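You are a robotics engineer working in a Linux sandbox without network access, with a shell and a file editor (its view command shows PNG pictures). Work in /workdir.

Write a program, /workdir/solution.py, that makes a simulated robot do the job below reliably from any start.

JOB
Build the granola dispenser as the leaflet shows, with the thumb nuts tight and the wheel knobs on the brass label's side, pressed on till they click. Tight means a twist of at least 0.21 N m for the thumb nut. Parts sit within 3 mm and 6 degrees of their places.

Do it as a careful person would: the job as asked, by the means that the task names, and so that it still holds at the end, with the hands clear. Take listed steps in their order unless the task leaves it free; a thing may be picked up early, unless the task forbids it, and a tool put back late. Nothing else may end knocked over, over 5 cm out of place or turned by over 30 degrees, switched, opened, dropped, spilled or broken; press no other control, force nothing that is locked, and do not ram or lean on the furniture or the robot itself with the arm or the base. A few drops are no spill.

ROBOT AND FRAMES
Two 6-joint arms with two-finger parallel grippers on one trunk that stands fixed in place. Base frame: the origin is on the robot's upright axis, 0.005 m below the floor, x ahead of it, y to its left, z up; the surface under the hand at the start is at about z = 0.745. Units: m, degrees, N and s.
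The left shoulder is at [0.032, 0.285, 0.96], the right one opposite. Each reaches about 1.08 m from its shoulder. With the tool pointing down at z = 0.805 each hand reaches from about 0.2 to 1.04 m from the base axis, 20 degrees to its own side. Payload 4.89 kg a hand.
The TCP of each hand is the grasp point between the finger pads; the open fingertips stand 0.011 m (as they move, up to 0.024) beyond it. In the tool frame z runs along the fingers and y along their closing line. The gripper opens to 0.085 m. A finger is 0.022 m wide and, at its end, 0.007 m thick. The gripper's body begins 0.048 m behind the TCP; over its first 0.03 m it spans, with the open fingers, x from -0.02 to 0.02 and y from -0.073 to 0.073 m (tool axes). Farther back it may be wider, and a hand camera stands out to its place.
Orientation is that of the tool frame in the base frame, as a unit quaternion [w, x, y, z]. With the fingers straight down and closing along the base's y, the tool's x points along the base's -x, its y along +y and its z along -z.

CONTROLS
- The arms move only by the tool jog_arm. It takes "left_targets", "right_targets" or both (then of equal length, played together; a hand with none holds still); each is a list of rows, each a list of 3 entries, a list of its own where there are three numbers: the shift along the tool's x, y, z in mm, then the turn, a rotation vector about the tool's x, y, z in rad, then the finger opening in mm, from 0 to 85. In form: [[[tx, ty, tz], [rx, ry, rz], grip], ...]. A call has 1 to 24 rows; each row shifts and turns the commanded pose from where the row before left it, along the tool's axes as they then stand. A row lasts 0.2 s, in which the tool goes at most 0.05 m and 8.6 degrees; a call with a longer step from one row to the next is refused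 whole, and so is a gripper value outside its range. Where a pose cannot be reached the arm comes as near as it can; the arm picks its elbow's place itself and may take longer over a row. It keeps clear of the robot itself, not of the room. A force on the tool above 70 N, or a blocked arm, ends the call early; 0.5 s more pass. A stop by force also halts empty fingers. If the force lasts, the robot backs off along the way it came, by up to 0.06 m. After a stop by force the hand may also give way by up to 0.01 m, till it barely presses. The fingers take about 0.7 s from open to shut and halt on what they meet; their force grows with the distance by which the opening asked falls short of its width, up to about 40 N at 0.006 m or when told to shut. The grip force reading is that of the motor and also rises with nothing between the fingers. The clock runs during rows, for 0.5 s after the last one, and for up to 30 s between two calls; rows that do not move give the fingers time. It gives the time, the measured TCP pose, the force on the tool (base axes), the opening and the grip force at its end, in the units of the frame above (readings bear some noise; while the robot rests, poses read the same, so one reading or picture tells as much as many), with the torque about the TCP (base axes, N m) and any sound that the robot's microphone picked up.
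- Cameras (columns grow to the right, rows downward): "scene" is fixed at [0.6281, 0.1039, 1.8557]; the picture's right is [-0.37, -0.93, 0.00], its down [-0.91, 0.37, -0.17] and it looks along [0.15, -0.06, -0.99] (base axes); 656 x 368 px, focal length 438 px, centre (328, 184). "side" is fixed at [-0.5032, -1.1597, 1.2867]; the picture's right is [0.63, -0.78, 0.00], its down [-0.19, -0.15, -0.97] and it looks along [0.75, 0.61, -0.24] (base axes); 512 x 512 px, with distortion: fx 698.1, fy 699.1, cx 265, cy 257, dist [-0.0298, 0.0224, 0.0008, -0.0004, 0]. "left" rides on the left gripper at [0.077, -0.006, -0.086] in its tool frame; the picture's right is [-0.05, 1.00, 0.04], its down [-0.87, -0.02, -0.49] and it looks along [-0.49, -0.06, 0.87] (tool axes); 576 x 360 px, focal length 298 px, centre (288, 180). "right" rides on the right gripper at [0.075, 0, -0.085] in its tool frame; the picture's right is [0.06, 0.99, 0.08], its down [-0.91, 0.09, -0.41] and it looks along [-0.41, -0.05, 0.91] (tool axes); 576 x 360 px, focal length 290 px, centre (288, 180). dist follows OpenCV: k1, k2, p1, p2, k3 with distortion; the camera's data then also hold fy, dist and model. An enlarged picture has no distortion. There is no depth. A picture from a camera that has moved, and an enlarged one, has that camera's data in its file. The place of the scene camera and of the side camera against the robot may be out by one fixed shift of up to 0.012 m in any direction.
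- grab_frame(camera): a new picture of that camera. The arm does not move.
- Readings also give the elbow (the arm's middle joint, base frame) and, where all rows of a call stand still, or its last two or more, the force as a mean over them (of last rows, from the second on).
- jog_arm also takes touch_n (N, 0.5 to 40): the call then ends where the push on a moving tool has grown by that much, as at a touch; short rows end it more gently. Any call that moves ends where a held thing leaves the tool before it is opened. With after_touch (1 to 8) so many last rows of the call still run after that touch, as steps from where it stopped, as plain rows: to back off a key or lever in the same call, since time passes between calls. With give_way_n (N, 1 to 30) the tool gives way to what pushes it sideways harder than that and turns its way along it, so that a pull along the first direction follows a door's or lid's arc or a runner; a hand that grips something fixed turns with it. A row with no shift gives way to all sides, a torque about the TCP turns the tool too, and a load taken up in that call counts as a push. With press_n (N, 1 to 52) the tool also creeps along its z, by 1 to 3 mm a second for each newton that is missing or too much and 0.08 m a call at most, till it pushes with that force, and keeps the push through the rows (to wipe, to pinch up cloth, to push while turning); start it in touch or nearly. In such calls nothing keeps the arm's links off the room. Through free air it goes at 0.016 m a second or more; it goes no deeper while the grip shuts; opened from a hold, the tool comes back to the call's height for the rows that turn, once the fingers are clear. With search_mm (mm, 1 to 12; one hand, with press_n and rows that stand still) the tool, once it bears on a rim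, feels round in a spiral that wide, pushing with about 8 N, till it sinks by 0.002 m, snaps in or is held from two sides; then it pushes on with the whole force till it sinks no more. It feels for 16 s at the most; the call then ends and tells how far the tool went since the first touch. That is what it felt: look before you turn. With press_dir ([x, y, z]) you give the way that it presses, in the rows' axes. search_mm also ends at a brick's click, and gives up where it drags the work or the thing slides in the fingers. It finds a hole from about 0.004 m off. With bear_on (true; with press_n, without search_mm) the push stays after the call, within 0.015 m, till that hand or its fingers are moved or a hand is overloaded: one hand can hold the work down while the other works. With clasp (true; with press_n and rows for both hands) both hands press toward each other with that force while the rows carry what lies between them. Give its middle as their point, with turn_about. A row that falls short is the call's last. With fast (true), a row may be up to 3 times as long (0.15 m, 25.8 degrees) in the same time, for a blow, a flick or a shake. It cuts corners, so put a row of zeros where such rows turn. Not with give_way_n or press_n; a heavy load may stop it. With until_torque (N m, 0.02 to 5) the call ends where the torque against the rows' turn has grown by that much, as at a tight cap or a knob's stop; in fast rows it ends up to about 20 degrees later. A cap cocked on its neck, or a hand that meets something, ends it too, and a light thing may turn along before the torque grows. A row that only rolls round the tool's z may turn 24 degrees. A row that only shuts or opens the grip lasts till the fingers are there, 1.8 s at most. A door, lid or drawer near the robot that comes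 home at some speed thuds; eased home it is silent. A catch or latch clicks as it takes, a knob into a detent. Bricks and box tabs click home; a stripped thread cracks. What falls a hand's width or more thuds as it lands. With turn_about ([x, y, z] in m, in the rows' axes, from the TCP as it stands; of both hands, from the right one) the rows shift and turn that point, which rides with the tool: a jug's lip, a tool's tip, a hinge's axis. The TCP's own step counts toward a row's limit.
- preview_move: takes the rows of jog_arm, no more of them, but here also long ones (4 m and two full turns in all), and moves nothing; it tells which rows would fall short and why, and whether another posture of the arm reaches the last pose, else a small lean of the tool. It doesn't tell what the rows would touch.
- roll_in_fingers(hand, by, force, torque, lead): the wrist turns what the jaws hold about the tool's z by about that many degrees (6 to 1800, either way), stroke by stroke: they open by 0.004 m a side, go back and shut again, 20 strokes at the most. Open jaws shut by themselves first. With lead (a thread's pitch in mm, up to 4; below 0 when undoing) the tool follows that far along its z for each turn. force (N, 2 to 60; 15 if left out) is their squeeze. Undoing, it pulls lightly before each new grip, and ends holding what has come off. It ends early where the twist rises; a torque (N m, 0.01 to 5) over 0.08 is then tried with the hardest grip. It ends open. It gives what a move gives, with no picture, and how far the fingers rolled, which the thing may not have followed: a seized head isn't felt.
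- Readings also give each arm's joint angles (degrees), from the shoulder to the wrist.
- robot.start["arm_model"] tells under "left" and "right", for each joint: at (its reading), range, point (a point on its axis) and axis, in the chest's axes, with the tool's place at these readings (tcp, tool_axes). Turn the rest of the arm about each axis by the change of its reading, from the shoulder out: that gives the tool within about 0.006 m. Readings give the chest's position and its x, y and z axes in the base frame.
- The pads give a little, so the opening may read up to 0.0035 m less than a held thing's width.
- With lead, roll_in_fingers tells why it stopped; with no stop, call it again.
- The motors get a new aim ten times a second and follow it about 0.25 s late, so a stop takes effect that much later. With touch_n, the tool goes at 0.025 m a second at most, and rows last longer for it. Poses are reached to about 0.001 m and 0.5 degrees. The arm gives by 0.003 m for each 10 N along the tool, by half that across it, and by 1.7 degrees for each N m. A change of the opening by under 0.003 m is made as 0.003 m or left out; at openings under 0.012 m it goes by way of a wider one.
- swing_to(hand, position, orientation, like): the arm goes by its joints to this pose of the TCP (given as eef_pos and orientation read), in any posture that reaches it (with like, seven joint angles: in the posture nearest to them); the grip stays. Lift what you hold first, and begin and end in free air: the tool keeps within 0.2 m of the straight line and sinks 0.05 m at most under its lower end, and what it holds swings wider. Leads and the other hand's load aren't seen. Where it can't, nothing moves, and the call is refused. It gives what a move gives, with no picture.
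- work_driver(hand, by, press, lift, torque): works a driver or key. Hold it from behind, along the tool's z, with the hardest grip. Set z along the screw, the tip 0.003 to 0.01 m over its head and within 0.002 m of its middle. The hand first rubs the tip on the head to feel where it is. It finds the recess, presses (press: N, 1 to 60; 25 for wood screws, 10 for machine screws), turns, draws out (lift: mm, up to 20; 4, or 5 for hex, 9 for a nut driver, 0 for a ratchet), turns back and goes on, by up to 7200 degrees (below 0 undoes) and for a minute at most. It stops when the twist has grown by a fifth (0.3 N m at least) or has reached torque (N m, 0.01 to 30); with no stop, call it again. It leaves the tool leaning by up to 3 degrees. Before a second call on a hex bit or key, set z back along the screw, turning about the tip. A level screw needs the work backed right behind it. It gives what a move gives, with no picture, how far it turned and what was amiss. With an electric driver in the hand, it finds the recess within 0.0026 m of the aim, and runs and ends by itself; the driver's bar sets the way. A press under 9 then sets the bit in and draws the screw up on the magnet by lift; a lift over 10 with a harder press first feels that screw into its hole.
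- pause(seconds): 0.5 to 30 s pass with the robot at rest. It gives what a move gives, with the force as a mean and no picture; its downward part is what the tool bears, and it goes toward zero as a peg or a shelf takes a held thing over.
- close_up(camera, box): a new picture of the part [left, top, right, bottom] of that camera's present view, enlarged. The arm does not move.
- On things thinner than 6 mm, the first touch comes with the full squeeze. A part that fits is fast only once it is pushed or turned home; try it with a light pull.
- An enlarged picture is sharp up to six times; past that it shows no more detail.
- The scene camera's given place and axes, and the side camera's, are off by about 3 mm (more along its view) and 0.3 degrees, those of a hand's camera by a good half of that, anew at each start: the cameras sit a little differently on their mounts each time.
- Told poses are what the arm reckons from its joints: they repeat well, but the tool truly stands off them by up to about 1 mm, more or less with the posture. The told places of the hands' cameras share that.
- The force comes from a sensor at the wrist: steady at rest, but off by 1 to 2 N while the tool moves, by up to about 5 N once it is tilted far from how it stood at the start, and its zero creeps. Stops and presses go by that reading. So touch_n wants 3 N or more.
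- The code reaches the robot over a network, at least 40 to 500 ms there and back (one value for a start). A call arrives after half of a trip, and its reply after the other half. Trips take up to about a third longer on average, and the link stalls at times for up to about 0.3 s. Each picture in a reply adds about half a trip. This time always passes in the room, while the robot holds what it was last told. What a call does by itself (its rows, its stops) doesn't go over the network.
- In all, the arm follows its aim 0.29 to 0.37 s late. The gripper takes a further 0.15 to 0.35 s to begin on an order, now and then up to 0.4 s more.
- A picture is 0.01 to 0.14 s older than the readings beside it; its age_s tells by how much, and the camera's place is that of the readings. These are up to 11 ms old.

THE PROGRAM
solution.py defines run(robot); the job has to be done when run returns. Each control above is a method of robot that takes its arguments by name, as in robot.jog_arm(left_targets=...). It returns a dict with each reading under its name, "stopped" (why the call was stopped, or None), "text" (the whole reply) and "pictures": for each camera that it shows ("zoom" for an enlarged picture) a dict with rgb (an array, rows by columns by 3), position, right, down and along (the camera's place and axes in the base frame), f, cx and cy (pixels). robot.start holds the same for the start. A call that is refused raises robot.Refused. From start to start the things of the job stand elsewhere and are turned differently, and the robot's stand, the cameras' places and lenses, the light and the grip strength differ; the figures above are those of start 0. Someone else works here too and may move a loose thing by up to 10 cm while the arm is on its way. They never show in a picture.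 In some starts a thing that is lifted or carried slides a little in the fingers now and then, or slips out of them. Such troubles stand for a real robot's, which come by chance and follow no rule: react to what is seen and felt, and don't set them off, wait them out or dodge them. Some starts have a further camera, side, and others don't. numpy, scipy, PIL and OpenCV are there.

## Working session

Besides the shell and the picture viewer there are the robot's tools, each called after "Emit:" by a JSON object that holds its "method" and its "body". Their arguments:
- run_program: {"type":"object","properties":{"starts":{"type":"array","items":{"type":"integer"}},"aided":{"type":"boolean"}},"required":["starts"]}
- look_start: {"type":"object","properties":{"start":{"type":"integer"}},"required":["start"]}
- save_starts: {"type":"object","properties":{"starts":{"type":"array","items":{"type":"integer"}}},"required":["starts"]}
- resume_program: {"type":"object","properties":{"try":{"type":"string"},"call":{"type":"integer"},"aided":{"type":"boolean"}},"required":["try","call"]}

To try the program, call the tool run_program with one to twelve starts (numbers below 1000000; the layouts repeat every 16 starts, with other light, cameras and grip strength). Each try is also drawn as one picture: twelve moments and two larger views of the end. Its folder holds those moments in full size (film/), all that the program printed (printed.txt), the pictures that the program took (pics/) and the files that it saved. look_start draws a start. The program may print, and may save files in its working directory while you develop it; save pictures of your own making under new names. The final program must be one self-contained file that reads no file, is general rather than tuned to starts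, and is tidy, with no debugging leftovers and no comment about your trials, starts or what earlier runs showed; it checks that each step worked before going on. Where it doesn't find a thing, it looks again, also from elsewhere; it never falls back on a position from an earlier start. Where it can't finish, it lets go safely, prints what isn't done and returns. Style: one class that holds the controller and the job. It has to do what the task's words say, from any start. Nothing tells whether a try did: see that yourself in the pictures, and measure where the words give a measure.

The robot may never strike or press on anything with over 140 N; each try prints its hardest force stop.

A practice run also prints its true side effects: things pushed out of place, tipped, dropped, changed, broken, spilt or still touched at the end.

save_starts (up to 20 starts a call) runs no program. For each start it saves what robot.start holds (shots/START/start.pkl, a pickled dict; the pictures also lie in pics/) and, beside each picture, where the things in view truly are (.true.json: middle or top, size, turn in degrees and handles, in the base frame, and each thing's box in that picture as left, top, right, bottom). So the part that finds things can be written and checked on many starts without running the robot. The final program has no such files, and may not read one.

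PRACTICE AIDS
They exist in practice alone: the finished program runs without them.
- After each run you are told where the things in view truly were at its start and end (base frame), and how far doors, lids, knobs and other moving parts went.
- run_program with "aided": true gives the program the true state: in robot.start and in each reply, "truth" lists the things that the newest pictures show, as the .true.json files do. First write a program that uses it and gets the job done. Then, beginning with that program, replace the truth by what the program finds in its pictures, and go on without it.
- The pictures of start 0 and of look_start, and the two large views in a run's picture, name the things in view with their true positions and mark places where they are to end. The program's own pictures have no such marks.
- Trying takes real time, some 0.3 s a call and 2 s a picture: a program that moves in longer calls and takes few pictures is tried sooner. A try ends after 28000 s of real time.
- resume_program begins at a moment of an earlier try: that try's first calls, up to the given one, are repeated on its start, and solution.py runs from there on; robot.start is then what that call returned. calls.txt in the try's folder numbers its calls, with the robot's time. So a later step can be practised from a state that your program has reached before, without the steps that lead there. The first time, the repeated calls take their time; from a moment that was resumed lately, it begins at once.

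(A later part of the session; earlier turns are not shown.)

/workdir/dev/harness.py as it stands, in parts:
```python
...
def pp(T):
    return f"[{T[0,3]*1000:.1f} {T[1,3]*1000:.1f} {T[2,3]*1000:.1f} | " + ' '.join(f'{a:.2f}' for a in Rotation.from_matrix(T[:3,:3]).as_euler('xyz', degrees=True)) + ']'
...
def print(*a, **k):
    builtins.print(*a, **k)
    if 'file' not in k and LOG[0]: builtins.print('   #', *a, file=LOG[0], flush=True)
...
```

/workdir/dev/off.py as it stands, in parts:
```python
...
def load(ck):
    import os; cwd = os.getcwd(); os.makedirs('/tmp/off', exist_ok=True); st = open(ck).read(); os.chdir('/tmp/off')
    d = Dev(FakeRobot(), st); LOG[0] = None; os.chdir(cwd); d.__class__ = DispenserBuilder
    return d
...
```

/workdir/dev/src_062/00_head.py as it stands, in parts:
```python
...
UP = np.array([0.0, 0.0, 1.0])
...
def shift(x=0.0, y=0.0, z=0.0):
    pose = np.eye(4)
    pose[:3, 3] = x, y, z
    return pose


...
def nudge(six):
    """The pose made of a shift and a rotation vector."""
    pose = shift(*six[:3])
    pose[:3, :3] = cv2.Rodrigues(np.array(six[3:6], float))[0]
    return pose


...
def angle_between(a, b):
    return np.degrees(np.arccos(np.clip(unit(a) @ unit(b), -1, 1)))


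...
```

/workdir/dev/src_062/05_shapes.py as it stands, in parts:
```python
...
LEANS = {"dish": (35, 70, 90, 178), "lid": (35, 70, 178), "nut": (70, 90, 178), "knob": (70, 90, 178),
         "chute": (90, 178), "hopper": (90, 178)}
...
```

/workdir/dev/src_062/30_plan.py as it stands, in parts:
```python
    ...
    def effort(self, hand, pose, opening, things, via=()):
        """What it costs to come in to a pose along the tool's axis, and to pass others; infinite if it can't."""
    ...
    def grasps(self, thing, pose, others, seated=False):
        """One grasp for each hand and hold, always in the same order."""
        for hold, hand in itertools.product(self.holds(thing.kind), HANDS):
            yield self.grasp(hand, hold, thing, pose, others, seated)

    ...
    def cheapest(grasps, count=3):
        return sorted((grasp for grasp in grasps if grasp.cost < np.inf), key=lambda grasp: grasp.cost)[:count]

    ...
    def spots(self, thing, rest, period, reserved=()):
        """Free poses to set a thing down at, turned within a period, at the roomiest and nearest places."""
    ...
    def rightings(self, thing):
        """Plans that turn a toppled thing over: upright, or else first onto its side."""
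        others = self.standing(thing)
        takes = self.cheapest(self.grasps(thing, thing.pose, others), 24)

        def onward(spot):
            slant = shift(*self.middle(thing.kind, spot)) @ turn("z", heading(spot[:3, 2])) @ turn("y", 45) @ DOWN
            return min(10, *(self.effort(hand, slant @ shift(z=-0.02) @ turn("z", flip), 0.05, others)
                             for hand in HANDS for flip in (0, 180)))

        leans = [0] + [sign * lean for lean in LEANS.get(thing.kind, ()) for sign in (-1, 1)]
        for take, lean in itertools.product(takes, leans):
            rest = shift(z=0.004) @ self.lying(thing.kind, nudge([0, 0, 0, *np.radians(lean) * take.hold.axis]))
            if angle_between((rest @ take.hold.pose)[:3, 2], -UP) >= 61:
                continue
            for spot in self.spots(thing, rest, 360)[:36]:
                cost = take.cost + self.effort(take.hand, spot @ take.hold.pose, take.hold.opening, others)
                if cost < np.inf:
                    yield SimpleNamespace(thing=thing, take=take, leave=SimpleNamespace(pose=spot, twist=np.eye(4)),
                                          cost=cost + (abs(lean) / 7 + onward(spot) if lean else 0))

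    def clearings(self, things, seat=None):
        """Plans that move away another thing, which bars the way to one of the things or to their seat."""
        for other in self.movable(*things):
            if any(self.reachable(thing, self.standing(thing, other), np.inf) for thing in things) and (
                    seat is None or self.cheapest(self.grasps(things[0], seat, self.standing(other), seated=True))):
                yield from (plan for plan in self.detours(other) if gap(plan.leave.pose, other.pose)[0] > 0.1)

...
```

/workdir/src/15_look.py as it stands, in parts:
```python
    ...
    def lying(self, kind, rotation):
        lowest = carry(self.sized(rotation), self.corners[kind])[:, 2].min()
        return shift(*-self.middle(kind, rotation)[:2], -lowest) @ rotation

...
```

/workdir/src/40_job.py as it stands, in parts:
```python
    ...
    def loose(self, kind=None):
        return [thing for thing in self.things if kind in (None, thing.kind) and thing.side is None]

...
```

```bash
cd /workdir && cat src/15_look.py src/10_motion.py
```

```text
    # ------------------------------------------------------------------------------- pictures

    @staticmethod
    def camera_pose(picture):
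        pose = shift(*picture["position"])
        pose[:3, :3] = Rotation.from_matrix(np.c_[picture["right"], picture["down"], picture["along"]]).as_matrix()
        return pose

    def snap(self, camera, points=None):
        """A new view from a camera, enlarged as far as the given points allow."""
        lens = self.lenses[camera]
        size = np.array(lens["rgb"].shape[1::-1])
        part = 1.0
        if points is not None:
            pose = self.tool(camera) @ self.mount[camera] if camera in HANDS else self.camera_pose(lens)
            whole = SimpleNamespace(f=lens["f"], centre=np.array([lens["cx"], lens["cy"]]))
            where = np.clip(self.pixels(whole, carry(inv(pose @ self.lens_error[camera]), points)), 0, size)
            part = max((np.ptp(where, axis=0) / size).max(), 1 / 6)
        if part > 0.9:
            picture = self.call("grab_frame", camera=camera)["pictures"][camera]
        else:
            corner = np.clip((where.min(0) + where.max(0) - part * size) / 2, 0, size * (1 - part))
            frame = [int(value) for value in (*corner, *(corner + part * size))]
            picture = self.call("close_up", camera=camera, box=frame)["pictures"]["zoom"]
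        return self.view(camera, picture)

    def view(self, camera, picture):
        told = self.camera_pose(picture)
        view = SimpleNamespace(camera=camera, told=told, pose=told @ self.lens_error[camera], screens=[], levels={},
                               f=picture["f"], size=np.array(picture["rgb"].shape[1::-1]),
                               centre=np.array([picture["cx"], picture["cy"]]) - 0.5,
                               image=cv2.GaussianBlur(np.asarray(picture["rgb"], np.float32), (0, 0), 0.7))
        if camera in HANDS:
            view.tool = told @ inv(self.mount[camera])
            view.screens.append((finger_screen(self.width(camera)), view.tool))
        return view

    def middle(self, kind, pose):
        return carry(self.sized(pose), (self.corners[kind].min(0) + self.corners[kind].max(0)) / 2)

    def rests(self, kind):
        """The poses in which a part may lie over a point of the table, the upright one first."""
        yield self.at(z=RESTING[kind])
        for axis, degrees in TOPPLED.get(kind, ()):
            yield self.lying(kind, turn(axis, degrees))

    @staticmethod
    def period(kind, rest):
        """After how many degrees about the upright a resting part looks the same again."""
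        return 360 if kind == "wheel" or abs(rest[2, 2]) < 0.99 else 1 if kind in ROUND else 180

    def lying(self, kind, rotation):
        lowest = carry(self.sized(rotation), self.corners[kind])[:, 2].min()
        return shift(*-self.middle(kind, rotation)[:2], -lowest) @ rotation

    def around(self, kind, pose, margin):
        """Points that enclose a part with a margin."""
        corners = carry(self.sized(pose), self.corners[kind])
        return np.concatenate([corners + margin * way for way in np.concatenate([np.eye(3), -np.eye(3)])[[0, 1, 3, 4]]])

    @staticmethod
    def edge_maps(image):
        """For eight directions, how clearly an edge of that direction passes at or next to each pixel."""
        slope_x, slope_y = (cv2.Sobel(image, cv2.CV_32F, *order) / 8 for order in ((1, 0), (0, 1)))
        xx, yy, xy = (slope_x ** 2).sum(2), (slope_y ** 2).sum(2), (slope_x * slope_y).sum(2)
        contrast = np.sqrt(xx + yy) / (image.mean(2) + 40)
        strength, doubled = contrast ** 2 / (contrast ** 2 + 0.06 ** 2), np.arctan2(-2 * xy, yy - xx)
        maps = []
        for direction in np.arange(8) * np.pi / 4:
            match = np.nan_to_num(strength * np.maximum(np.cos(doubled - np.float32(direction)), 0) ** 2)
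            match = cv2.dilate(match, np.ones((3, 3)))
            maps.append(cv2.GaussianBlur(match, (0, 0), 0.7) - 0.5 * cv2.blur(match, (21, 21)))
        return np.array(maps)

    def scores(self, view, kind, poses, shifts, screens, grain):
        """How well a part suits a view's edges at each pose (rows) with each shift (columns, base frame)."""
        depth = np.linalg.norm(self.middle(kind, poses[0]) - view.pose[:3, 3])
        shrink = min(1.0, depth / view.f / grain)
        maps = self.edge_maps(cv2.resize(view.image, None, fx=shrink, fy=shrink, interpolation=cv2.INTER_AREA))
        maps[:, [0, -1]] = maps[:, :, [0, -1]] = 0
        limit = np.array(maps.shape[:0:-1]) - 1
        local_shifts = (shifts @ view.pose[:3, :3]).astype(np.float32)
        scores = np.zeros((len(poses), len(shifts)))
        for row, pose in enumerate(poses):
            points, along = self.outline(view, kind, self.sized(pose), screens, shifts.max() * view.f / depth)
            if len(points) < 15:
                continue
            chosen = np.linspace(0, len(points) - 1, min(len(points), 130)).astype(int)
            to_camera = inv(view.pose) @ self.sized(pose)
            local = carry(to_camera, points[chosen])
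            tangent = self.pixels(view, carry(to_camera, (points + MM * along)[chosen])) - self.pixels(view, local)
            direction = np.round(heading(tangent.T) / 22.5).astype(int) % 8
            where = (self.pixels(view, local.astype(np.float32) + local_shifts[:, None]) + 0.5) * shrink
            where = np.clip(where, 0, limit).astype(int)
            scores[row] = maps[direction, where[..., 1], where[..., 0]].mean(1)
        return scores

    def search(self, views, kind, poses, shifts, screens=(), grain=0.7 * MM):
        """Tries each pose with each shift, and gives the one that suits the views' edges best."""
        scores = sum(self.scores(view, kind, poses, shifts, screens, grain) for view in views)
        row, column = np.unravel_index(scores.argmax(), scores.shape)
        return shift(*shifts[column]) @ poses[row]

    @staticmethod
    def grid(directions, reach, step=1.4 * MM):
        """Shifts along two or three directions that fill a circle or a ball."""
        steps = np.arange(-int(reach / step), int(reach / step) + 1) * step
        shifts = np.array(list(itertools.product(steps, repeat=len(directions)))) @ directions
        return shifts[np.linalg.norm(shifts, axis=1) <= reach]

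    def refine(self, views, kind, pose, spread, screens=(), frame=None, reaches=(2.0, 1.2, 0.8, 0.5)):
        """Fits a part's pose; spread is how far it may be off along (mm) and about (degrees) the frame's axes."""
        frame = pose if frame is None else frame
        rest = self.sized(inv(frame) @ pose)
        spread = np.r_[np.array(spread[:3]) * MM, np.radians(spread[3:])]
        six, share = self.fit(views, kind, lambda x: frame @ nudge(x) @ rest, spread, screens, reaches)
        return about(frame, nudge(six)) @ pose, share

    def evidence(self, views, kind, pose, screens):
        """How clearly the views show a part's edges at a pose, as a share of them all.

        Missing edges count against it, and those that fall together count once.
        """
        drawing, points, total = self.sized(pose), self.edges[kind][0], 0.0
        for view in views:
            shown = self.outline(view, kind, drawing, screens)
            found, _, weight = self.trace(view, inv(view.pose) @ drawing, *shown, 1.5)
            total += ((weight - 0.25) / (cdist(found, found) < 2).sum(1)).sum()
        return total / len(views) / (1 / (cdist(points, points) < MM).sum(1)).sum()

    def clearest(self, view, kind, fits, screens=(), favour=0.0):
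        """Of fits (pose and share of edges seen), the one that a view bears out best. Favour goes to the first."""
        return max(fits, key=lambda fit: self.evidence([view], kind, fit[0], screens)
                   * (2 + fit[1] + favour * (fit is fits[0])))

    def locate(self, view, kind, pose, reach, swing, screens=(), height=0.7, coarse=1.0):
        """Finds a standing thing within reach (m) and swing (degrees) of a pose; also the share of edges seen."""
        step = np.degrees(coarse * 1.6 * MM / np.abs(self.corners[kind][:, :2]).max())
        count = 0 if kind in ROUND else int(swing / step)
        poses = [about(shift(*pose[:3, 3]), turn("z", i * step)) @ pose for i in range(-count, count + 1)]
        shifts = self.grid(np.eye(3)[:2], reach, coarse * 1.4 * MM)
        rough = self.search([view], kind, poses, shifts, screens, coarse * 0.7 * MM)
        spread, reaches = (3 * coarse, 3 * coarse, height, 0.05, 0.05, 3), coarse * np.array([2.0, 1.2, 0.8, 0.5])

        def best(*starts):
            return best_of(self.refine([view], kind, start, spread, screens, shift(*start[:3, 3]), reaches)
                           for start in starts)

        pose, share = best(rough, pose)
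        if share < 0.7:  # one edge of a thin wall may have been taken for the other
            pose, share = best(pose, *(pose @ about(turn("z", way), shift(2.5 * MM)) for way in (0, 90, 180, 270)))
        return pose, share

    def viewpoint(self, hand, point, bearing, lean, distance):
        """The tool pose from which the hand's camera looks at a point along a bearing, leaning from straight down."""
        sight = unit(self.mount[hand][:3, :3] @ [0, -0.2, 1])
        pose = turn("z", bearing) @ turn("y", np.degrees(np.arctan2(-sight[0], sight[2])) - lean) @ DOWN
        pose[:3, 3] = point - pose[:3, :3] @ (self.mount[hand][:3, 3] + distance * sight)
        return pose

    def calibrate(self, hand):
        """Learns from the open fingers' pads how the hand's camera truly sits. Tells whether they were seen well."""
        self.set_fingers(hand, WIDE_OPEN)
        self.lens_error[hand] = np.eye(4)
        view = self.snap(hand, carry(self.tool(hand), self.edges["pads"][0] * 1.2))
        view.screens = []
        size, self.scale = self.scale, 1.0
        rough = self.search([view], "pads", [view.tool], self.grid(np.eye(3), 0.009, 0.7 * MM))
        pads, share = self.refine([view], "pads", rough, (2, 2, 2, 0.01, 0.01, 0.01))
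        self.scale = size
        if share > 0.65:
            self.lens_error[hand] = inv(view.pose) @ view.tool @ inv(pads) @ view.pose
        note('lens', pp(self.lens_error[hand]))
        return share > 0.65

    def gauge(self, views, thing):
        """Fits a part's pose and size to views from several sides. Gives them and the share of its edges seen."""
        first, _ = self.locate(views[0], thing.kind, thing.pose, 0.025, 4, height=10)
        first, _ = self.refine(views[:1], thing.kind, first, (3, 3, 10, 0.05, 0.05, 1), reaches=(5, 3, 2, 1))
        eye, fits = views[0].pose[:3, 3], []
        for grown in np.arange(-0.06, 0.061, 0.01):
            pose = shift(*grown * (first[:3, 3] - eye)) @ first
            x, share = self.fit(
                views, thing.kind, lambda x: self.sized(pose @ nudge(x)) @ np.diag([1 + grown + x[6]] * 3 + [1]),
                (0.005, 0.005, 0.005, 0.001, 0.001, 0.02, 0.01), reaches=(8, 5, 3, 2, 1.2))
            fits.append((pose @ nudge(x), self.scale * (1 + grown + x[6]), share))
        return best_of(fits)

    def look_round(self, thing, sides):
        """Views of a thing by the nearer hand, from sides given as bearing, lean and distance, as far as it reaches."""
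        middle = self.middle(thing.kind, thing.pose)
        hand, views = HANDS[int(middle[1] < 0)], []
        outward = heading(middle - SHOULDER[hand])
        self.park(self.other(hand))
        for aside, lean, distance in sides:
            tries = (self.viewpoint(hand, middle, outward + part * aside, lean + more, distance + back)
                     for part in (1, 0.7, 0.4) for more in (0, -10, 10, 20, 30) for back in (0, 0.05, 0.1))
            pose = next((pose for pose in tries if self.free(hand, pose, 0.03)
                         and self.in_sight(pose @ self.mount[hand], thing, middle[None])), None)
            if pose is not None:
                self.travel(hand, pose)
                views.append(self.snap(hand, self.around(thing.kind, thing.pose, 0.025)))
        return views

    def in_sight(self, camera_pose, thing, points):
        """Whether nothing else hides points of a thing from a camera."""
        return not any(hides(shape, carry(inv(pose), points), carry(inv(pose), camera_pose[:3, 3])).any()
                       for shape, pose in self.screens(thing))

    def measure(self, thing):
        """Learns the parts' size and the table's height by looking at a part from three sides."""
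        views = self.look_round(thing, ((0, 5, 0.38), (0, -15, 0.24), (0, 40, 0.26)))
        pose, scale, share = self.gauge(views, thing) if len(views) > 1 else (None, None, 0.0)
        if share < 0.7:
            raise RuntimeError(f"the {thing.kind} couldn't be measured")
        thing.pose, self.scale, self.table = pose, scale, pose[2, 3]

    def make_out(self, views, thing):
        """The pose in which a thing lies, on whichever face, and the evidence for that."""
        kind, screens, fits = thing.kind, self.screens(thing), []
        step = min(15, np.degrees(6 * MM / np.ptp(self.corners[kind], axis=0).max()))

        def fit(start):
            """Floating over what could bear the part, or sinking into it, speaks against a pose."""
            centre = shift(*self.middle(kind, start))
            pose, _ = self.refine(views, kind, start, (5, 5, 5, 8, 8, 8), screens, centre, (5, 3, 2, 1.2, 0.8))
            lowest = carry(self.sized(pose), self.corners[kind])[:, 2].min()
            afloat = min(self.leeway(thing, pose), lowest - self.table)
            return pose, max(0, self.evidence(views, kind, pose, screens)) * np.exp(-(afloat / 0.01) ** 2)

        for rest in self.rests(kind):
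            poses = [shift(*self.middle(kind, thing.pose)) @ turn("z", angle) @ shift(*-self.middle(kind, rest)) @ rest
                     for angle in np.arange(0, self.period(kind, rest), step)]
            fits.append(fit(self.search(views, kind, poses, self.grid(np.eye(3), 0.023, 2.5 * MM), screens, 1.4 * MM)))
        note('rests', [round(f[1], 3) for f in fits])
        pose, _ = best_of(fits)
        centre = shift(*self.middle(kind, pose))
        fits += [fit(about(centre @ turn("z", way), turn("x", 12)) @ pose) for way in range(0, 360, 60)]
        pose, evidence = best_of(fits)
        if angle_between(pose[:3, 2], UP) < 10 and self.leeway(thing, pose) > 0.004:  # nothing could prop it up
            pose = self.level(pose, self.height(kind, False))
        return pose, evidence

    def examine(self, thing):
        """Looks closely at how a thing lies, and again if it lies off the views' middle. Tells whether it is there."""
        for _ in range(2):
            aimed = self.middle(thing.kind, thing.pose)
            views = self.look_round(thing, ((-60, 35, 0.26), (0, 10, 0.26), (60, 35, 0.26)))
            if len(views) < 2:
                return False
            thing.pose, evidence = self.make_out(views, thing)
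            evidence *= max(0.6, *(self.coloured(view, thing.kind, thing.pose) for view in views))
            note('examined', thing.kind, round(evidence, 3), len(views), pp(thing.pose))
            if evidence < PROVEN / 4 or np.linalg.norm(self.middle(thing.kind, thing.pose) - aimed) < 0.015:
                break
        return evidence > PROVEN and self.unclaimed(thing, thing.pose)
class DispenserBuilder:
    """The controller and the job. A step that can't be done raises RuntimeError."""

    def __init__(self, robot):
        self.robot = robot
        self.mishaps = (RuntimeError, ValueError, robot.Refused)
        self.state = dict(robot.start)
        self.opening = {hand: min(self.width(hand), WIDE_OPEN) for hand in HANDS}
        self.held = dict.fromkeys(HANDS)
        self.aim = {hand: self.tool(hand) for hand in HANDS}  # the commanded poses
        self.lenses = robot.start["pictures"]
        self.mount = {hand: inv(self.tool(hand)) @ self.camera_pose(self.lenses[hand]) for hand in HANDS}
        self.lens_error = {camera: np.eye(4) for camera in self.lenses}
        self.edges = {kind: creases(shape, 1.6 * MM) for kind, shape in DRAWINGS.items()}
        self.corners = {kind: creases(shape, 7 * MM)[0] for kind, shape in BODIES.items()}
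        self.scale, self.table = 0.967, 0.74  # the parts' size and the table's height: rough, till they are measured
        self.things = []  # each with its kind, pose, side on the dispenser (None while loose) and whether it is lost
        self.bounds = None  # the outline of the stretch that the parts lie on
        self.backdrop = None  # the scene camera's first picture of them
        self.clicks = 0

    # ------------------------------------------------------------------------------- readings

    def call(self, control, **arguments):
        reply = getattr(self.robot, control)(**arguments)
        self.state.update(reply)
        heard = " ".join(line for line in reply["text"].splitlines() if "heard" in line)
        self.clicks += "click" in heard or "snap" in heard
        return reply

    def tool(self, hand):
        pose = shift(*self.state[hand + "_eef_pos"])
        pose[:3, :3] = Rotation.from_quat(np.roll(self.state[hand + "_orientation"], -1)).as_matrix()
        return pose

    def joints(self, hand):
        return np.delete(self.state[hand + "_joint angles"], 2)

    def wrench(self, hand):
        return np.r_[self.state[hand + "_ft_force"], self.state[hand + "_moment"]]

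    def width(self, hand):
        return self.state[hand + "_gripper_width"]

    def span(self, hand):
        """How wide the fingers stand once they have done as told."""
        return self.opening[hand] if self.held[hand] is None else self.width(hand)

    def at(self, x=0.0, y=0.0, z=0.0):
        """A shift given in the drawings' measures."""
        return shift(*np.array([x, y, z]) * self.scale * MM)

    # ------------------------------------------------------------------------------ clearance

    def room_around(self, balls, things):
        """The least distance from balls to any of the things."""
        least = 0.1
        for thing in things:
            local = carry(inv(self.sized(thing.pose)), balls[:, :3])
            corners = self.corners[thing.kind]
            near = np.maximum(local - corners.max(0), corners.min(0) - local).max(1) < balls[:, 3] + 0.04
            if near.any():
                least = min(least, (distance_to(BODIES[thing.kind], local[near]) * self.scale - balls[near, 3]).min())
        return least

    def room(self, hand, joints, opening, things, load=None, alone=False):
        """The least distance of an arm and its load from the things, the other arm and the furniture."""
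        balls = arm_balls(hand, joints, opening)
        lowest = (balls[:, 2] - balls[:, 3]).min()
        if load is not None:
            corners = carry(arm_frames(hand, joints)[3] @ self.sized(load.in_hand), self.corners[load.kind])
            balls = np.concatenate([balls, np.c_[corners, np.zeros(len(corners))]])
            lowest = min(lowest, corners[:, 2].min() + 2 * MM)
        if lowest < self.table + 0.5 * MM:
            return -1.0
        least, other = self.room_around(balls, things), self.other(hand)
        if not alone:
            fixed = arm_balls(other, self.joints(other), self.width(other))
            least = min(least, (cdist(balls[:, :3], fixed[:, :3]) - balls[:, 3:] - fixed[:, 3]).min())
        return least

    def free(self, hand, pose, margin=0.02, alone=False):
        """Whether the hand, with what it holds, can stand at a pose."""
        joints, load = arm_joints(hand, pose), self.held[hand]
        return joints is not None and self.room(hand, joints, self.span(hand), self.standing(), load, alone) > margin

    @staticmethod
    def other(hand):
        return HANDS[1 - HANDS.index(hand)]

    def standing(self, *but):
        """The things that are in no hand."""
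        left_out = list(self.held.values()) + list(but)
        return [thing for thing in self.things if not thing.lost and not any(thing is one for one in left_out)]

    # --------------------------------------------------------------------------------- moving

    def jog(self, hand, poses, still=0, **options):
        """Leads a hand through poses, one to a row, and stays for some more rows. Gives the last reply."""
        chain = [self.aim[hand]] + list(poses)
        chain += chain[-1:] * still
        steps = [inv(a) @ b for a, b in zip(chain, chain[1:])]
        rows = [[(step[:3, 3] / MM).round(4).tolist(), rotvec(step).round(7).tolist(), float(self.opening[hand] / MM)]
                for step in steps]
        for first in range(0, len(rows), 24):
            reply = self.call("jog_arm", **{hand + "_targets": rows[first:first + 24]}, **options)
            if reply["stopped"]:
                self.call("pause", seconds=0.5)  # the tool runs on past a stop, and has yet to come back
            if reply["stopped"] or "out of reach" in reply["text"]:
                break
        self.expect(hand, chain[-1])
        load = self.held[hand]
        if load is not None and ("left the tool" in reply["text"] or self.width(hand) < load.hold.width - 5 * MM):
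            load.pose, load.lost, self.held[hand] = self.tool(hand) @ load.in_hand, True, None
            raise RuntimeError(f"the {load.kind} slipped out of the fingers")
        return reply

    def expect(self, hand, pose):
        """Reckons the commanded pose: between the pose asked for and the measured one, and never far from that."""
        miss = inv(self.tool(hand)) @ pose
        limit = np.array([0.4 * MM] * 3 + [0.003] * 3)
        six = np.r_[miss[:3, 3], rotvec(miss)] / 2
        self.aim[hand] = self.tool(hand) @ nudge(six * (np.abs(six) < 1.5 * limit))

    @staticmethod
    def line(start, goal, step, angle=6.0):
        """Poses along the straight way from start to goal."""
        length, degrees = gap(start, goal)
        count = int(max(length / step, degrees / angle)) + 1
        change = inv(start) @ goal
        six = np.r_[change[:3, 3], rotvec(change)]
        return [start @ nudge(six * i / count) for i in range(1, count + 1)]

    def slide(self, hand, goal, step=0.015, still=0, **options):
        return self.jog(hand, self.line(self.aim[hand], goal, step), still, **options)

    def settle(self, hand, goal, points=np.zeros((1, 3)), within=0.4 * MM):
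        """Brings a hand to a pose, correcting it till the points (tool frame) are close to their places."""
        self.slide(hand, goal, still=2)
        for _ in range(3):
            if np.linalg.norm(carry(self.tool(hand), points) - carry(goal, points), axis=1).max() < within:
                break
            note('miss', pp(inv(self.tool(hand)) @ goal))
            self.jog(hand, [goal], still=1)

    def set_fingers(self, hand, opening):
        opening = float(np.clip(opening, 0, WIDE_OPEN))
        if abs(opening - self.opening[hand]) > 0.5 * MM:
            self.opening[hand] = opening
            self.jog(hand, [], still=2)

    def raised(self, hand, pose, lift):
        """The pose lifted, and drawn toward the shoulder as far as the arm needs for that."""
        inward = unit((SHOULDER[hand] - pose[:3, 3]) * [1, 1, 0])
        for back in np.arange(0, 0.2 if lift > 0 else 0, 0.01):
            lifted = shift(*(back * inward + lift * UP)) @ pose
            joints = arm_joints(hand, lifted)
            if joints is not None and joints[2] > 20:
                return lifted
        return pose

    def crossing(self, hand, start, goal, aside):
        """The joint angles, row by row, of a way between two poses that bends aside; none if there is no such way."""
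        first, last = arm_joints(hand, start), arm_joints(hand, goal)
        if last is None:
            return []
        first = self.joints(hand) if first is None else first
        bend = np.zeros(6)
        if aside:
            via = shift(*aside * np.cross(UP, (goal - start)[:3, 3])) @ arm_frames(hand, (first + last) / 2)[3]
            if arm_joints(hand, via) is None or self.inland(via[:3, 3]) < 0.05:
                return []
            bend = arm_joints(hand, via) - (first + last) / 2

        def way(count):
            return [first + part * (last - first) + 4 * part * (1 - part) * bend for part in np.linspace(0, 1, count)]

        frames = [arm_frames(hand, joints)[3] for joints in way(25)]
        pace = np.array([gap(a, b) for a, b in zip(frames, frames[1:])]).max(0) / (0.044, 8.0)
        return way(int(24 * pace.max()) + 2) if all(map(in_range, way(25)[1:])) else []

    def route(self, hand, goal):
        """Poses that lead up and across to above a goal: high when empty, and no higher than need be with a load."""
        start, load, things = self.aim[hand], self.held[hand], self.standing()
        lowest, heights, bends = finger_balls(self.span(hand))[:, :3], [0.15, 0.19, 0.24, 0.31, 0.37], [0]
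        if load is not None:
            lowest = np.concatenate([lowest, carry(self.sized(load.in_hand), self.corners[load.kind])])
            heights, bends = [0.04, 0.07, 0.11] + heights, [0, 0.12, -0.12, 0.24, -0.24, 0.36, -0.36]
        margins = {0.025: 0.0, 0.015: 0.1, 0.008: 1.0, 0.002: 2.0}  # each with the climb that it is worth to avoid it
        for margin, height, aside in sorted(itertools.product(margins, heights, bends),
                                            key=lambda one: margins[one[0]] + one[1] + abs(one[2]) / 10):
            over_start, over_goal = (self.raised(hand, pose, self.table + height - carry(pose, lowest)[:, 2].min())
                                     for pose in (start, goal))
            across = self.crossing(hand, over_start, over_goal, aside)
            if across and all(self.room(hand, joints, self.span(hand), things, load) > margin for joints in across):
                return self.line(start, over_start, 0.025) + [arm_frames(hand, joints)[3] for joints in across[1:]]
        raise RuntimeError(f"the {hand} arm has no clear way")

    def travel(self, hand, goal):
        """Takes a hand to a pose in free air: briskly on the way across, and gently down among the things."""
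        if not self.free(hand, goal, -MM):
            raise RuntimeError(f"the {hand} arm has no room")
        straight = self.line(self.aim[hand], goal, 0.02)
        close = gap(self.aim[hand], goal)[0] < 0.15 and all(self.free(hand, pose, 0.008) for pose in straight)
        if (not close and self.jog(hand, self.route(hand, goal))["stopped"]
                or self.slide(hand, goal, 0.02, still=2, touch_n=12)["stopped"]
                or gap(self.tool(hand), goal)[0] > 6 * MM):
            for thing in self.movable():
                thing.lost = gap(thing.pose, self.tool(hand))[0] < 0.25
            raise RuntimeError(f"the {hand} arm was held up on its way")

    def parked(self, hand):
        return gap(self.tool(hand), REST[hand])[0] < 0.02

    def park(self, hand):
        """Takes an arm back to its own side, clear of the table and of the scene camera's view."""
        if not self.parked(hand):
            self.travel(hand, REST[hand])
```

```bash
cd /workdir && cat src/05_shapes.py; cat dev/off.py dev/ri2.py; cat /tmp/a.py; cat dev/final.sh dev/mk.sh dev/full.py; ls runs/062_start146
```

```text
def walls(length, width, bottom, top, thick):
    return ([box(thick, width, bottom, top, x=side * (length - thick) / 2) for side in (-1, 1)]
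            + [box(length, thick, bottom, top, y=side * (width - thick) / 2) for side in (-1, 1)])


# ------------------------------------------------------------------------------------- parts
# Drawn at their largest size, each from the middle of its foot; the wheel from its middle.
# The brass label is on the base's -y side, and the wheel's long axle end points along -y.

BAY, POST = 51, 126
AXLE, EASEL = turn("x", 90), turn("y", 31)
DRAWINGS = {
    "base": [box(292.5, 138.3, 2, 14.8), box(280, 80, 10, 16, seen=False)]
    + [solid for x in (-BAY, BAY) for solid in (box(90.8, 65, 16, 19.5, x), box(85.6, 59.6, 16, 19.5, x, cut=True))]
    + [solid for x in (-POST, POST) for solid in (rod(23.6, 16, 83.4, x=x), rod(7.8, 83.4, 106, x=x))],
    "bridge": [box(284, 58, 0, 10)] + [box(35, 31, 0, 10, x, cut=True) for x in (-BAY, BAY)]
    + [rod(9.5, 0, 10, x=x, cut=True) for x in (-POST, POST)],
    "dish": [box(84, 58, 0, 16), box(79, 53, 3, 16, cut=True)],
    "nut": [rod(16, 0, 5), rod(30, 5, 15), rod(8.5, 0, 15, cut=True)],
    "chute": [box(34, 30, 2, 22), box(54, 44, 22, 76), box(48, 38, 25, 76, cut=True), box(28, 24, 0, 25, cut=True),
              box(9.2, 44, 43.4, 76, cut=True)],
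    "wheel": [rod(8, -25.2, 42.8, frame=AXLE), rod(16, -17, 17, frame=AXLE)]
    + [box(41.7, 3, -17, 17, frame=AXLE @ turn("z", angle)) for angle in (0, 60, 120)],
    "knob": [rod(20, 0, 12), rod(34, 12, 24), rod(8.5, 0, 16, cut=True)],
    # Of the hopper's clear body, only the corners and the rim are drawn.
    "hopper": [box(94, 58, 40, 117), box(93.4, 60, 39, 118, cut=True, seen=False),
               box(96, 57.4, 39, 118, cut=True, seen=False), box(94, 58, 117.7, 118), box(88, 52, 117.7, 118, cut=True),
               box(61, 51, 0, 14.3), box(55, 45, 0, 12, cut=True, seen=False), box(48, 38, 12, 14.3, cut=True)],
    "lid": [box(87, 51, 0.5, 6.5), box(95.8, 59.6, 6.5, 9.6), box(39.4, 12, 9.6, 27)],
    # The leaflet's lowest part, with its picture of the dispenser from above.
    "leaflet": [box(1, 420, 0, 100, 0.5, frame=EASEL), box(9, 440, 90, 110, cut=True, seen=False, frame=EASEL),
                box(0.6, 136, 11, 75, y=-124, frame=EASEL), box(1.2, 90, 30, 57, y=-124, frame=EASEL)],
    "pads": [box(22, 6.65, -26.2, 11.3, y=side * 46) for side in (-1, 1)]
    + [box(16, 7, -25, 5, y=side * 52.8, seen=False) for side in (-1, 1)]
    + [box(5, 110, 8.5, 12, x=side * 11, cut=True, seen=False) for side in (-1, 1)],
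}
# What the fingers and the arm have to keep off.
BODIES = dict(DRAWINGS, dish=[box(84, 58, 0, 3)] + walls(84, 58, 0, 16, 2.5),
              bridge=[box(67, 58, 0, 10)] + [solid for side in (-1, 1) for solid in (
                  box(284, 13.5, 0, 10, y=side * 22.25), box(73.5, 58, 0, 10, side * 105.25))],
              wheel=[rod(8, -26, 43, frame=AXLE), rod(42, -17, 17, frame=AXLE)],
              leaflet=[box(120, 450, 0, 310, 55, frame=turn("y", 27)), box(180, 450, 0, 30, 95)],
              hopper=[box(62, 52, 0, 20), box(78, 55, 20, 30), box(94, 58, 30, 60)] + walls(94, 58, 60, 118, 3))
# Height of a drawing's origin when the part rests on the table.
RESTING = dict.fromkeys(DRAWINGS, 0.0) | {"wheel": 18.9}
# How else a part may lie after a fall: turns about its own axes.
TOPPLED = {"nut": (("x", 36), ("x", 90), ("x", 180)), "knob": (("x", 60), ("x", 90), ("x", 180)),
           "lid": (("x", 144), ("x", 180)), "wheel": (("x", -61),)}
TOPPLED |= dict.fromkeys(("dish", "chute", "hopper"), (("x", 90), ("y", 90), ("x", 180)))
# How far from upright a toppled part may be set down on its way up; up to 70, a flat part then settles on its foot.
LEANS = {"dish": (35, 70, 90, 178), "lid": (35, 70, 178), "nut": (70, 90, 178), "knob": (70, 90, 178),
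         "chute": (90, 178), "hopper": (90, 178)}


def grip(width, middle, depth, cost=0.0, spin=0, pitch=0, roll=0):
    """A way to hold a part: width between the pads, middle of the contact, and how far the fingertips go past that.

    The closing line is turned by spin from the part's y; the hand is then pitched from above, and rolled about its
    own axis. From a cost of MAKESHIFT on, a grip only serves to move the part on the table.
    """
    return SimpleNamespace(width=width, middle=middle, depth=depth, cost=cost, spin=spin, pitch=pitch, roll=roll)


MAKESHIFT = 6
GRIPS = {
    "dish": [grip(58, (0, 0, 12), 7), grip(2.5, (40.7, 0, 12), 7, 6, spin=90), grip(58, (0, 0, 8), 6, 6, pitch=180),
             grip(16, (0, 27, 8), 10, 8, spin=90, pitch=90, roll=90)],
    "bridge": [grip(58, (0, 0, 8), 6), grip(58, (25, 0, 8), 6, 6), grip(58, (50, 0, 8), 6, 9),
               grip(67, (0, 0, 8), 6, 10, spin=90)],
    "nut": [grip(30, (0, 0, 10), 6), grip(30, (0, 0, 8), 5.5, 6, pitch=180),
            grip(30, (0, 0, 10), 12.5, 6, pitch=90)],
    "chute": [grip(54, (0, 0, 65), 13, spin=90), grip(44, (0, 0, 65), 13, 0.3),
              grip(54, (0, 0, 45), 12, 6, spin=90, pitch=90), grip(44, (0, 0, 45), 12, 6, pitch=90)]
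    + [grip(69.7, (0, 0, 65), 13, 8, spin=spin) for spin in (-51, 51)] + [grip(30, (0, 0, 10), 8, 8, pitch=180)],
    "wheel": [grip(69, (0, -8.8, 0), 12), grip(8, (0, -40, 0), 10, 6, spin=90), grip(41.7, (0, 0, 0), 12, 7, spin=90)],
    "knob": [grip(34, (0, 0, 18), 14), grip(34, (0, 0, 16), 6.5, 6, pitch=180),
             grip(34, (0, 0, 18), 12.5, 6, pitch=90)],
    "hopper": [grip(58, (0, 0, 105), 15), grip(58, (28, 0, 103), 17, 1), grip(3, (45.5, 0, 108), 12, 6, spin=90),
               grip(58, (42, 0, 100), 17, 8), grip(58, (33, 0, 75), 14, 8, pitch=90),
               grip(61, (0, 16, 1), 9, 8, spin=90, pitch=90), grip(51, (0, 0, 7), 6, 8, pitch=180)],
    "lid": [grip(12, (0, 0, 21), 8), grip(40, (0, 0, 21), 8, 1, spin=90), grip(59.6, (0, 0, 8), 9, 6, pitch=180),
            grip(9.1, (0, 21, 5), 6, 8, spin=90, pitch=90, roll=90)],
}
# Where a part shows its colour (a rectangle's half sides and height), and the ranges of its warmth
# (red over blue), greenness (green over red) and brightness. The plainest to tell come first.
COLOURS = {
    "bridge": ((100, 22, 10), (-0.06, 0.12), (-0.07, 0.06), (90, 256)),
    "base": ((100, 55, 14), (0.02, 0.5), (-0.27, -0.01), (25, 170)),
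    "lid": ((35, 22, 9.6), (-0.4, -0.02), (0.06, 0.45), (40, 220)),
    "knob": ((7, 7, 24), (-0.1, 0.22), (-0.1, 0.06), (0, 110)),
    "wheel": ((8, 10, 8), (0.22, 0.8), (-0.5, -0.13), (50, 200)),
    "nut": ((7, 7, 15), (0.08, 0.7), (-0.22, 0.02), (40, 240)),
    "hopper": ((27, 22, 13), (-0.3, 0.13), (-0.02, 0.35), (45, 190)),
    "chute": ((25, 20, 72), (-0.05, 0.15), (-0.09, 0.05), (100, 256)),
    "dish": ((20, 10, 3), (-0.06, 0.14), (-0.07, 0.05), (40, 256)),
}
AREA, AREA_SIZE, CELL = shift(0.46, -0.9), (0.76, 1.8), 2 * MM  # where parts are looked for, and how finely
OVERVIEWS = ((0.78, 0.25, 15), (0.75, 0.55, 15), (0.62, 0.2, 0), (0.95, 0.15, 25), (0.95, 0.5, 25))  # x, y and lean
SPOTTED = 0.25  # the least merit of a part that is found anew
PROVEN = 0.1  # the least evidence, as a share of all its edges, for a part that is looked at from several sides
SINGLE = ("leaflet", "base", "bridge")  # there are two of everything else
ROUND = ("nut", "knob")
FLIPS = {"wheel": (0, 180)}  # turns after which a part looks nearly, but not quite, the same
SEEN = 0.36  # a part counts as seen when this share of its edges is found
TILTS = (0, *(sign * tilt for tilt in (10, 20, 30, 38, 45, 52, 60) for sign in (-1, 1)))
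# Where each part belongs: on which part, how high over the table, and how deep it goes in.
SEATS = {
    "dish": ("base", 15.2, 4.3), "bridge": ("base", 83.8, 25), "nut": ("bridge", 93.8, 15),
    "chute": ("bridge", 71.6, 22), "wheel": ("chute", 119.2, 50), "knob": ("chute", 119.7, 12),
    "hopper": ("chute", 136, 12), "lid": ("hopper", 247.5, 6.5),
}
PITCH, TORQUE = 1.25, 0.33  # the studs' thread (mm), and the twist (N m) that the nuts are given
RUN_DOWN = (1300, 5000)  # a nut that runs down its stud properly turns by so many degrees
# Close fits on a loose part: the mouth's length and width, and 1 for a collar or -1 for a plug.
MOUTHS = {"hopper": (55, 45, 1), "lid": (87, 51, -1)}


"""offline access to the program's code and a run's pictures"""
import glob, json, re, sys
src = ''.join(open(f).read() for f in sorted(glob.glob('/workdir/src/*.py'))) + open('/workdir/dev/harness.py').read()
exec(compile(src, 'prog', 'exec'))
class Refused(Exception): pass
class FakeRobot:
    start = {}; Refused = Exception
def load(ck):
    import os; cwd = os.getcwd(); os.makedirs('/tmp/off', exist_ok=True); st = open(ck).read(); os.chdir('/tmp/off')
    d = Dev(FakeRobot(), st); LOG[0] = None; os.chdir(cwd); d.__class__ = DispenserBuilder
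    return d
def pic_files(run):
    calls = [l.split() for l in open(run + '/log.txt') if re.match(r'\d+ (close_up|grab_frame)', l)]
    files = sorted((f for f in glob.glob(run + '/pics/*.png') if not f.split('/')[-1].startswith('000')), key=lambda f: int(f.split('/')[-1].split('_')[0]))
    return {int(c[0]): (c[3].strip("',}"), f) for c, f in zip(calls[::-1], files[::-1])}
def picture(f):
    p = json.load(open(f[:-4] + '.json')); p['rgb'] = cv2.imread(f)[:, :, ::-1]; return p
def survey(run):
    S = pickle.load(open(run + '/survey.pkl', 'rb')); d = load(sorted(glob.glob(run + '/ck*'))[0]); d.from_truth(S['truth'])
    V = {k: SimpleNamespace(**dict(v, levels={}, image=cv2.imdecode(v['image'], 1).astype(np.float32))) for k, v in S['views'].items()}
    return d, V
def bgr(im): return np.clip(im[:, :, ::-1], 0, 255).astype(np.uint8).copy()
sys.path.insert(0, '/workdir/dev')
from mont import mont
DispenserBuilder.from_truth = Dev.from_truth
def unpack(v): return SimpleNamespace(**dict(v, levels={}, image=cv2.imdecode(v['image'], 1).astype(np.float32)))
def drop(run):
    S = pickle.load(open(run + '/drop.pkl', 'rb')); d = load(sorted(glob.glob(run + '/ck*'))[-1])
    return d, S
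"""every toppled rest of a kind, at the places of the loose parts of some runs: can it be set upright?"""
exec(open('/workdir/dev/off.py').read())
cv2.setNumThreads(1)
def note(*a): pass
rng=np.random.default_rng(1)
for spec in sys.argv[2:]:
 k,idx=spec.split(':')
 for run in sys.argv[1].split(','):
  cks=sorted(glob.glob(f'runs/{run}/ck*'))
  d=[x for x in map(load,cks) if len(x.loose(k))==2][-1]
  for rest in [list(d.rests(k))[int(i)] for i in idx]:
    for t in d.loose(k):
        P=t.pose; t.pose=shift(*P[:2,3],d.table)@turn('z',rng.uniform(0,360))@rest; t0=time.time(); s=[]
        for i in range(4):
            pl=d.cheapest(d.rightings(t),1)
            if not pl: s.append('NONE'); break
            p=pl[0]; a=round(angle_between(p.leave.pose[:3,2],UP)); s.append(f"{p.take.hand[0]}{p.take.hold.tilt}/w{p.take.hold.width*1000/d.scale:.0f}>{a}:{p.cost:.1f}")
            t.pose=shift(z=-.004)@p.leave.pose
            if a==0 or (a<=70 and k in('dish','lid')): break
        builtins.print(run,k,round(angle_between(rest[:3,2],UP)),'xy'[int(abs(rest[1,1])>.99 and rest[2,2]>-.9)],P[:2,3],' '.join(s),'t',round(time.time()-t0),flush=True)
        t.pose=P
exec(open('/workdir/dev/off.py').read())
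d=load(sorted(glob.glob('runs/062_start146/ck*'))[-1]); t=d.loose('hopper')[0]; others=d.standing(t)
for g in d.cheapest(d.grasps(t,t.pose,others),99): builtins.print(g.hand[0],round(g.hold.width*1000),g.hold.tilt,round(g.cost,1),round(angle_between(g.hold.pose[:3,2],-UP)),end=' | ')
builtins.print()
for h in d.holds('hopper'):
    if 40<angle_between(h.pose[:3,2],-UP)<61:
      for tw in d.twists('hopper',False):
        P=t.pose@tw@h.pose
        if angle_between(P[:3,2],-UP)<70: builtins.print(round(h.width*1000),h.tilt,pp(P),[arm_joints(x,P) for x in HANDS],[arm_joints(x,P@turn('z',180)) for x in HANDS])
#!/bin/bash
cd /workdir; out=${1:-solution.py}
cat src/*.py | grep -v '^ *note(' > $out
printf '\n\ndef run(robot):\n    DispenserBuilder(robot).build()\n' >> $out
python3 -m py_compile $out && wc $out
#!/bin/bash
# usage: mk.sh script.py [checkpoint]
cd /workdir; cat src/*.py dev/harness.py > solution.py
if [ -n "$2" ]; then echo "STATE='$(cat $2)'" >> solution.py; else echo "STATE=None" >> solution.py; fi
cat $1 >> solution.py; python3 -m py_compile solution.py
class Full(Dev):
    def attempt(self, step, *a):
        ok = super().attempt(step, *a)
        note('STEP', step.__name__, a, ok, self.state['time_s'], 'cpu', round(time.process_time()))
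        self.checkpoint(f'{step.__name__} {a}')
        return ok
def run(robot):
    d = Full(robot, STATE)
    if STATE:
        d.survey = d.read_label = lambda: True
        d.survey.__name__ = 'skip'
    d.build()
calls.txt
ck_0070.txt
ck_0075.txt
ck_0093.txt
ck_0113.txt
ck_0136.txt
ck_0147.txt
ck_0414.txt
ck_0449.txt
ck_0470.txt
ck_0491.txt
ck_0510.txt
ck_0578.txt
ck_0613.txt
ck_0653.txt
ck_0676.txt
ck_0944.txt
f_0001_001_pads.jpg
f_0004_002_pads.jpg
f_0005_003_pads.jpg
f_0045_004_bridge.jpg
f_0074_005_base.jpg
f_0078_006_dish.jpg
f_0081_007_dish.jpg
f_0085_008_base.jpg
f_0086_009_dish.jpg
f_0086_010_dish.jpg
f_0093_011_dish.jpg
f_0096_012_dish.jpg
f_0099_013_dish.jpg
f_0103_014_base.jpg
f_0104_015_dish.jpg
f_0104_016_dish.jpg
f_0113_017_dish.jpg
f_0116_018_bridge.jpg
f_0119_019_bridge.jpg
f_0123_020_base.jpg
f_0124_021_bridge.jpg
f_0124_022_bridge.jpg
f_0136_023_bridge.jpg
f_0138_024_bridge.jpg
f_0141_025_bridge.jpg
f_0147_026_base.jpg
f_0151_027_nut.jpg
f_0154_028_nut.jpg
f_0187_029_nut.jpg
f_0190_030_nut.jpg
f_0210_031_nut.jpg
f_0213_032_nut.jpg
f_0228_033_nut.jpg
f_0231_034_nut.jpg
f_0235_035_bridge.jpg
f_0236_036_nut.jpg
f_0236_037_nut.jpg
f_0293_038_bridge.jpg
f_0294_039_nut.jpg
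f_0294_040_nut.jpg
f_0378_041_nut.jpg
f_0381_042_nut.jpg
f_0385_043_bridge.jpg
f_0386_044_nut.jpg
f_0386_045_nut.jpg
f_0414_046_nut.jpg
f_0417_047_nut.jpg
f_0420_048_nut.jpg
f_0429_049_nut.jpg
f_0432_050_nut.jpg
f_0436_051_bridge.jpg
f_0437_052_nut.jpg
f_0437_053_nut.jpg
f_0449_054_nut.jpg
f_0452_055_chute.jpg
f_0455_056_chute.jpg
f_0459_057_bridge.jpg
f_0460_058_chute.jpg
f_0460_059_chute.jpg
f_0470_060_chute.jpg
f_0473_061_chute.jpg
f_0476_062_chute.jpg
f_0480_063_bridge.jpg
f_0481_064_chute.jpg
f_0481_065_chute.jpg
f_0491_066_chute.jpg
f_0494_067_wheel.jpg
f_0494_068_wheel.jpg
f_0497_069_wheel.jpg
f_0501_070_chute.jpg
f_0502_071_wheel.jpg
f_0502_072_wheel.jpg
f_0510_073_wheel.jpg
f_0513_074_wheel.jpg
f_0513_075_wheel.jpg
f_0543_076_wheel.jpg
f_0543_077_wheel.jpg
f_0546_078_wheel.jpg
f_0560_079_wheel.jpg
f_0560_080_wheel.jpg
f_0563_081_wheel.jpg
f_0567_082_chute.jpg
f_0568_083_wheel.jpg
f_0568_084_wheel.jpg
f_0578_085_wheel.jpg
f_0581_086_knob.jpg
f_0584_087_knob.jpg
f_0588_088_chute.jpg
f_0589_089_knob.jpg
f_0589_090_knob.jpg
f_0599_091_chute.jpg
f_0616_092_knob.jpg
f_0619_093_knob.jpg
f_0624_094_chute.jpg
f_0625_095_knob.jpg
f_0625_096_knob.jpg
f_0636_097_chute.jpg
f_0656_098_hopper.jpg
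f_0659_099_hopper.jpg
f_0663_100_chute.jpg
f_0664_101_hopper.jpg
f_0664_102_hopper.jpg
f_0676_103_hopper.jpg
f_0682_104_hopper.jpg
f_0685_105_hopper.jpg
f_0699_106_hopper.jpg
f_0702_107_hopper.jpg
f_0735_108_hopper.jpg
f_0738_109_hopper.jpg
f_0759_110_hopper.jpg
f_0762_111_hopper.jpg
f_0776_112_hopper.jpg
f_0779_113_hopper.jpg
f_0793_114_hopper.jpg
f_0796_115_hopper.jpg
f_0810_116_hopper.jpg
f_0813_117_hopper.jpg
f_0827_118_hopper.jpg
f_0830_119_hopper.jpg
f_0844_120_hopper.jpg
f_0847_121_hopper.jpg
f_0861_122_hopper.jpg
f_0864_123_hopper.jpg
f_0878_124_hopper.jpg
f_0881_125_hopper.jpg
f_0895_126_hopper.jpg
f_0898_127_hopper.jpg
f_0912_128_hopper.jpg
f_0915_129_hopper.jpg
f_0929_130_hopper.jpg
f_0932_131_hopper.jpg
film
film.png
log.txt
looks.pkl
pics
printed.txt
solution.py
```

```bash
cd /workdir && cat dev/ed.py && python3 - <<'E'
exec(open('dev/ed.py').read())
import re
p='src/30_plan.py'; s=open(p).read()
s=s.replace("takes = self.cheapest(self.grasps(thing, thing.pose, others), 24)","takes = self.cheapest(self.grasps(thing, thing.pose, others), None)")
old=s[s.index("        leans = [0] + [sign * lean"):s.index("    def clearings")]
new='''        def ways(lean):
            for take in takes:
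                rest = shift(z=0.004) @ self.lying(thing.kind, nudge([0, 0, 0, *np.radians(lean) * take.hold.axis]))
                if angle_between((rest @ take.hold.pose)[:3, 2], -UP) < 61:
                    yield take, rest

        for lean in [0] + [sign * lean for lean in LEANS.get(thing.kind, ()) for sign in (-1, 1)]:
            for take, rest in itertools.islice(ways(lean), 8):
                for spot in self.spots(thing, rest, 360)[:36]:
                    cost = take.cost + self.effort(take.hand, spot @ take.hold.pose, take.hold.opening, others)
                    if cost < np.inf:
                        yield SimpleNamespace(thing=thing, take=take, leave=SimpleNamespace(pose=spot, twist=np.eye(4)),
                                              cost=cost + (abs(lean) / 7 + onward(spot) if lean else 0))

'''
s=s.replace(old,new); open(p,'w').write(s)
E
cat > /tmp/b.py <<'E'
exec(open('/workdir/dev/off.py').read())
d=load(sorted(glob.glob('runs/062_start146/ck*'))[-1]); t=d.loose('hopper')[0]; t0=time.time()
builtins.print(pp(t.pose), t.lost)
for p in d.cheapest(d.rightings(t),5): builtins.print(p.take.hand,p.take.hold.tilt,p.take.hold.width,p.cost,pp(p.leave.pose))
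builtins.print(time.time()-t0)
E
python3 /tmp/b.py; awk 'length>120 && !/^ *note\(/ {print FILENAME": "FNR}' src/*.py
```

```text
def sub(path, old, new, count=1):
    p='/workdir/'+path; s=open(p).read()
    assert old in s, ('missing', old[:60])
    assert count!=1 or s.count(old)==1, ('ambiguous', old[:60])
    open(p,'w').write(s.replace(old,new))
def between(path, a, b, new):
    p='/workdir/'+path; s=open(p).read()
    i=s.index(a); j=s.index(b,i+1) if b else len(s)
    open(p,'w').write(s[:i]+new+s[j:])
[611.1 27.0 769.6 | 90.19 0.47 60.25] False
right -45 0.0029010189600346976 7.947172103854079 [640.0 80.0 746.9 | 0.00 0.00 -60.00]
right -45 0.0029010189600346976 7.967477066496228 [660.0 0.0 746.9 | 0.00 0.00 -60.00]
right -45 0.0029010189600346976 7.973901600443605 [660.0 0.0 746.9 | 0.00 0.00 -80.00]
right -45 0.0029010189600346976 7.994395226319538 [640.0 80.0 746.9 | 0.00 0.00 -80.00]
right -45 0.0029010189600346976 8.010453960986053 [640.0 80.0 746.9 | 0.00 0.00 -40.00]
11.778961896896362
```

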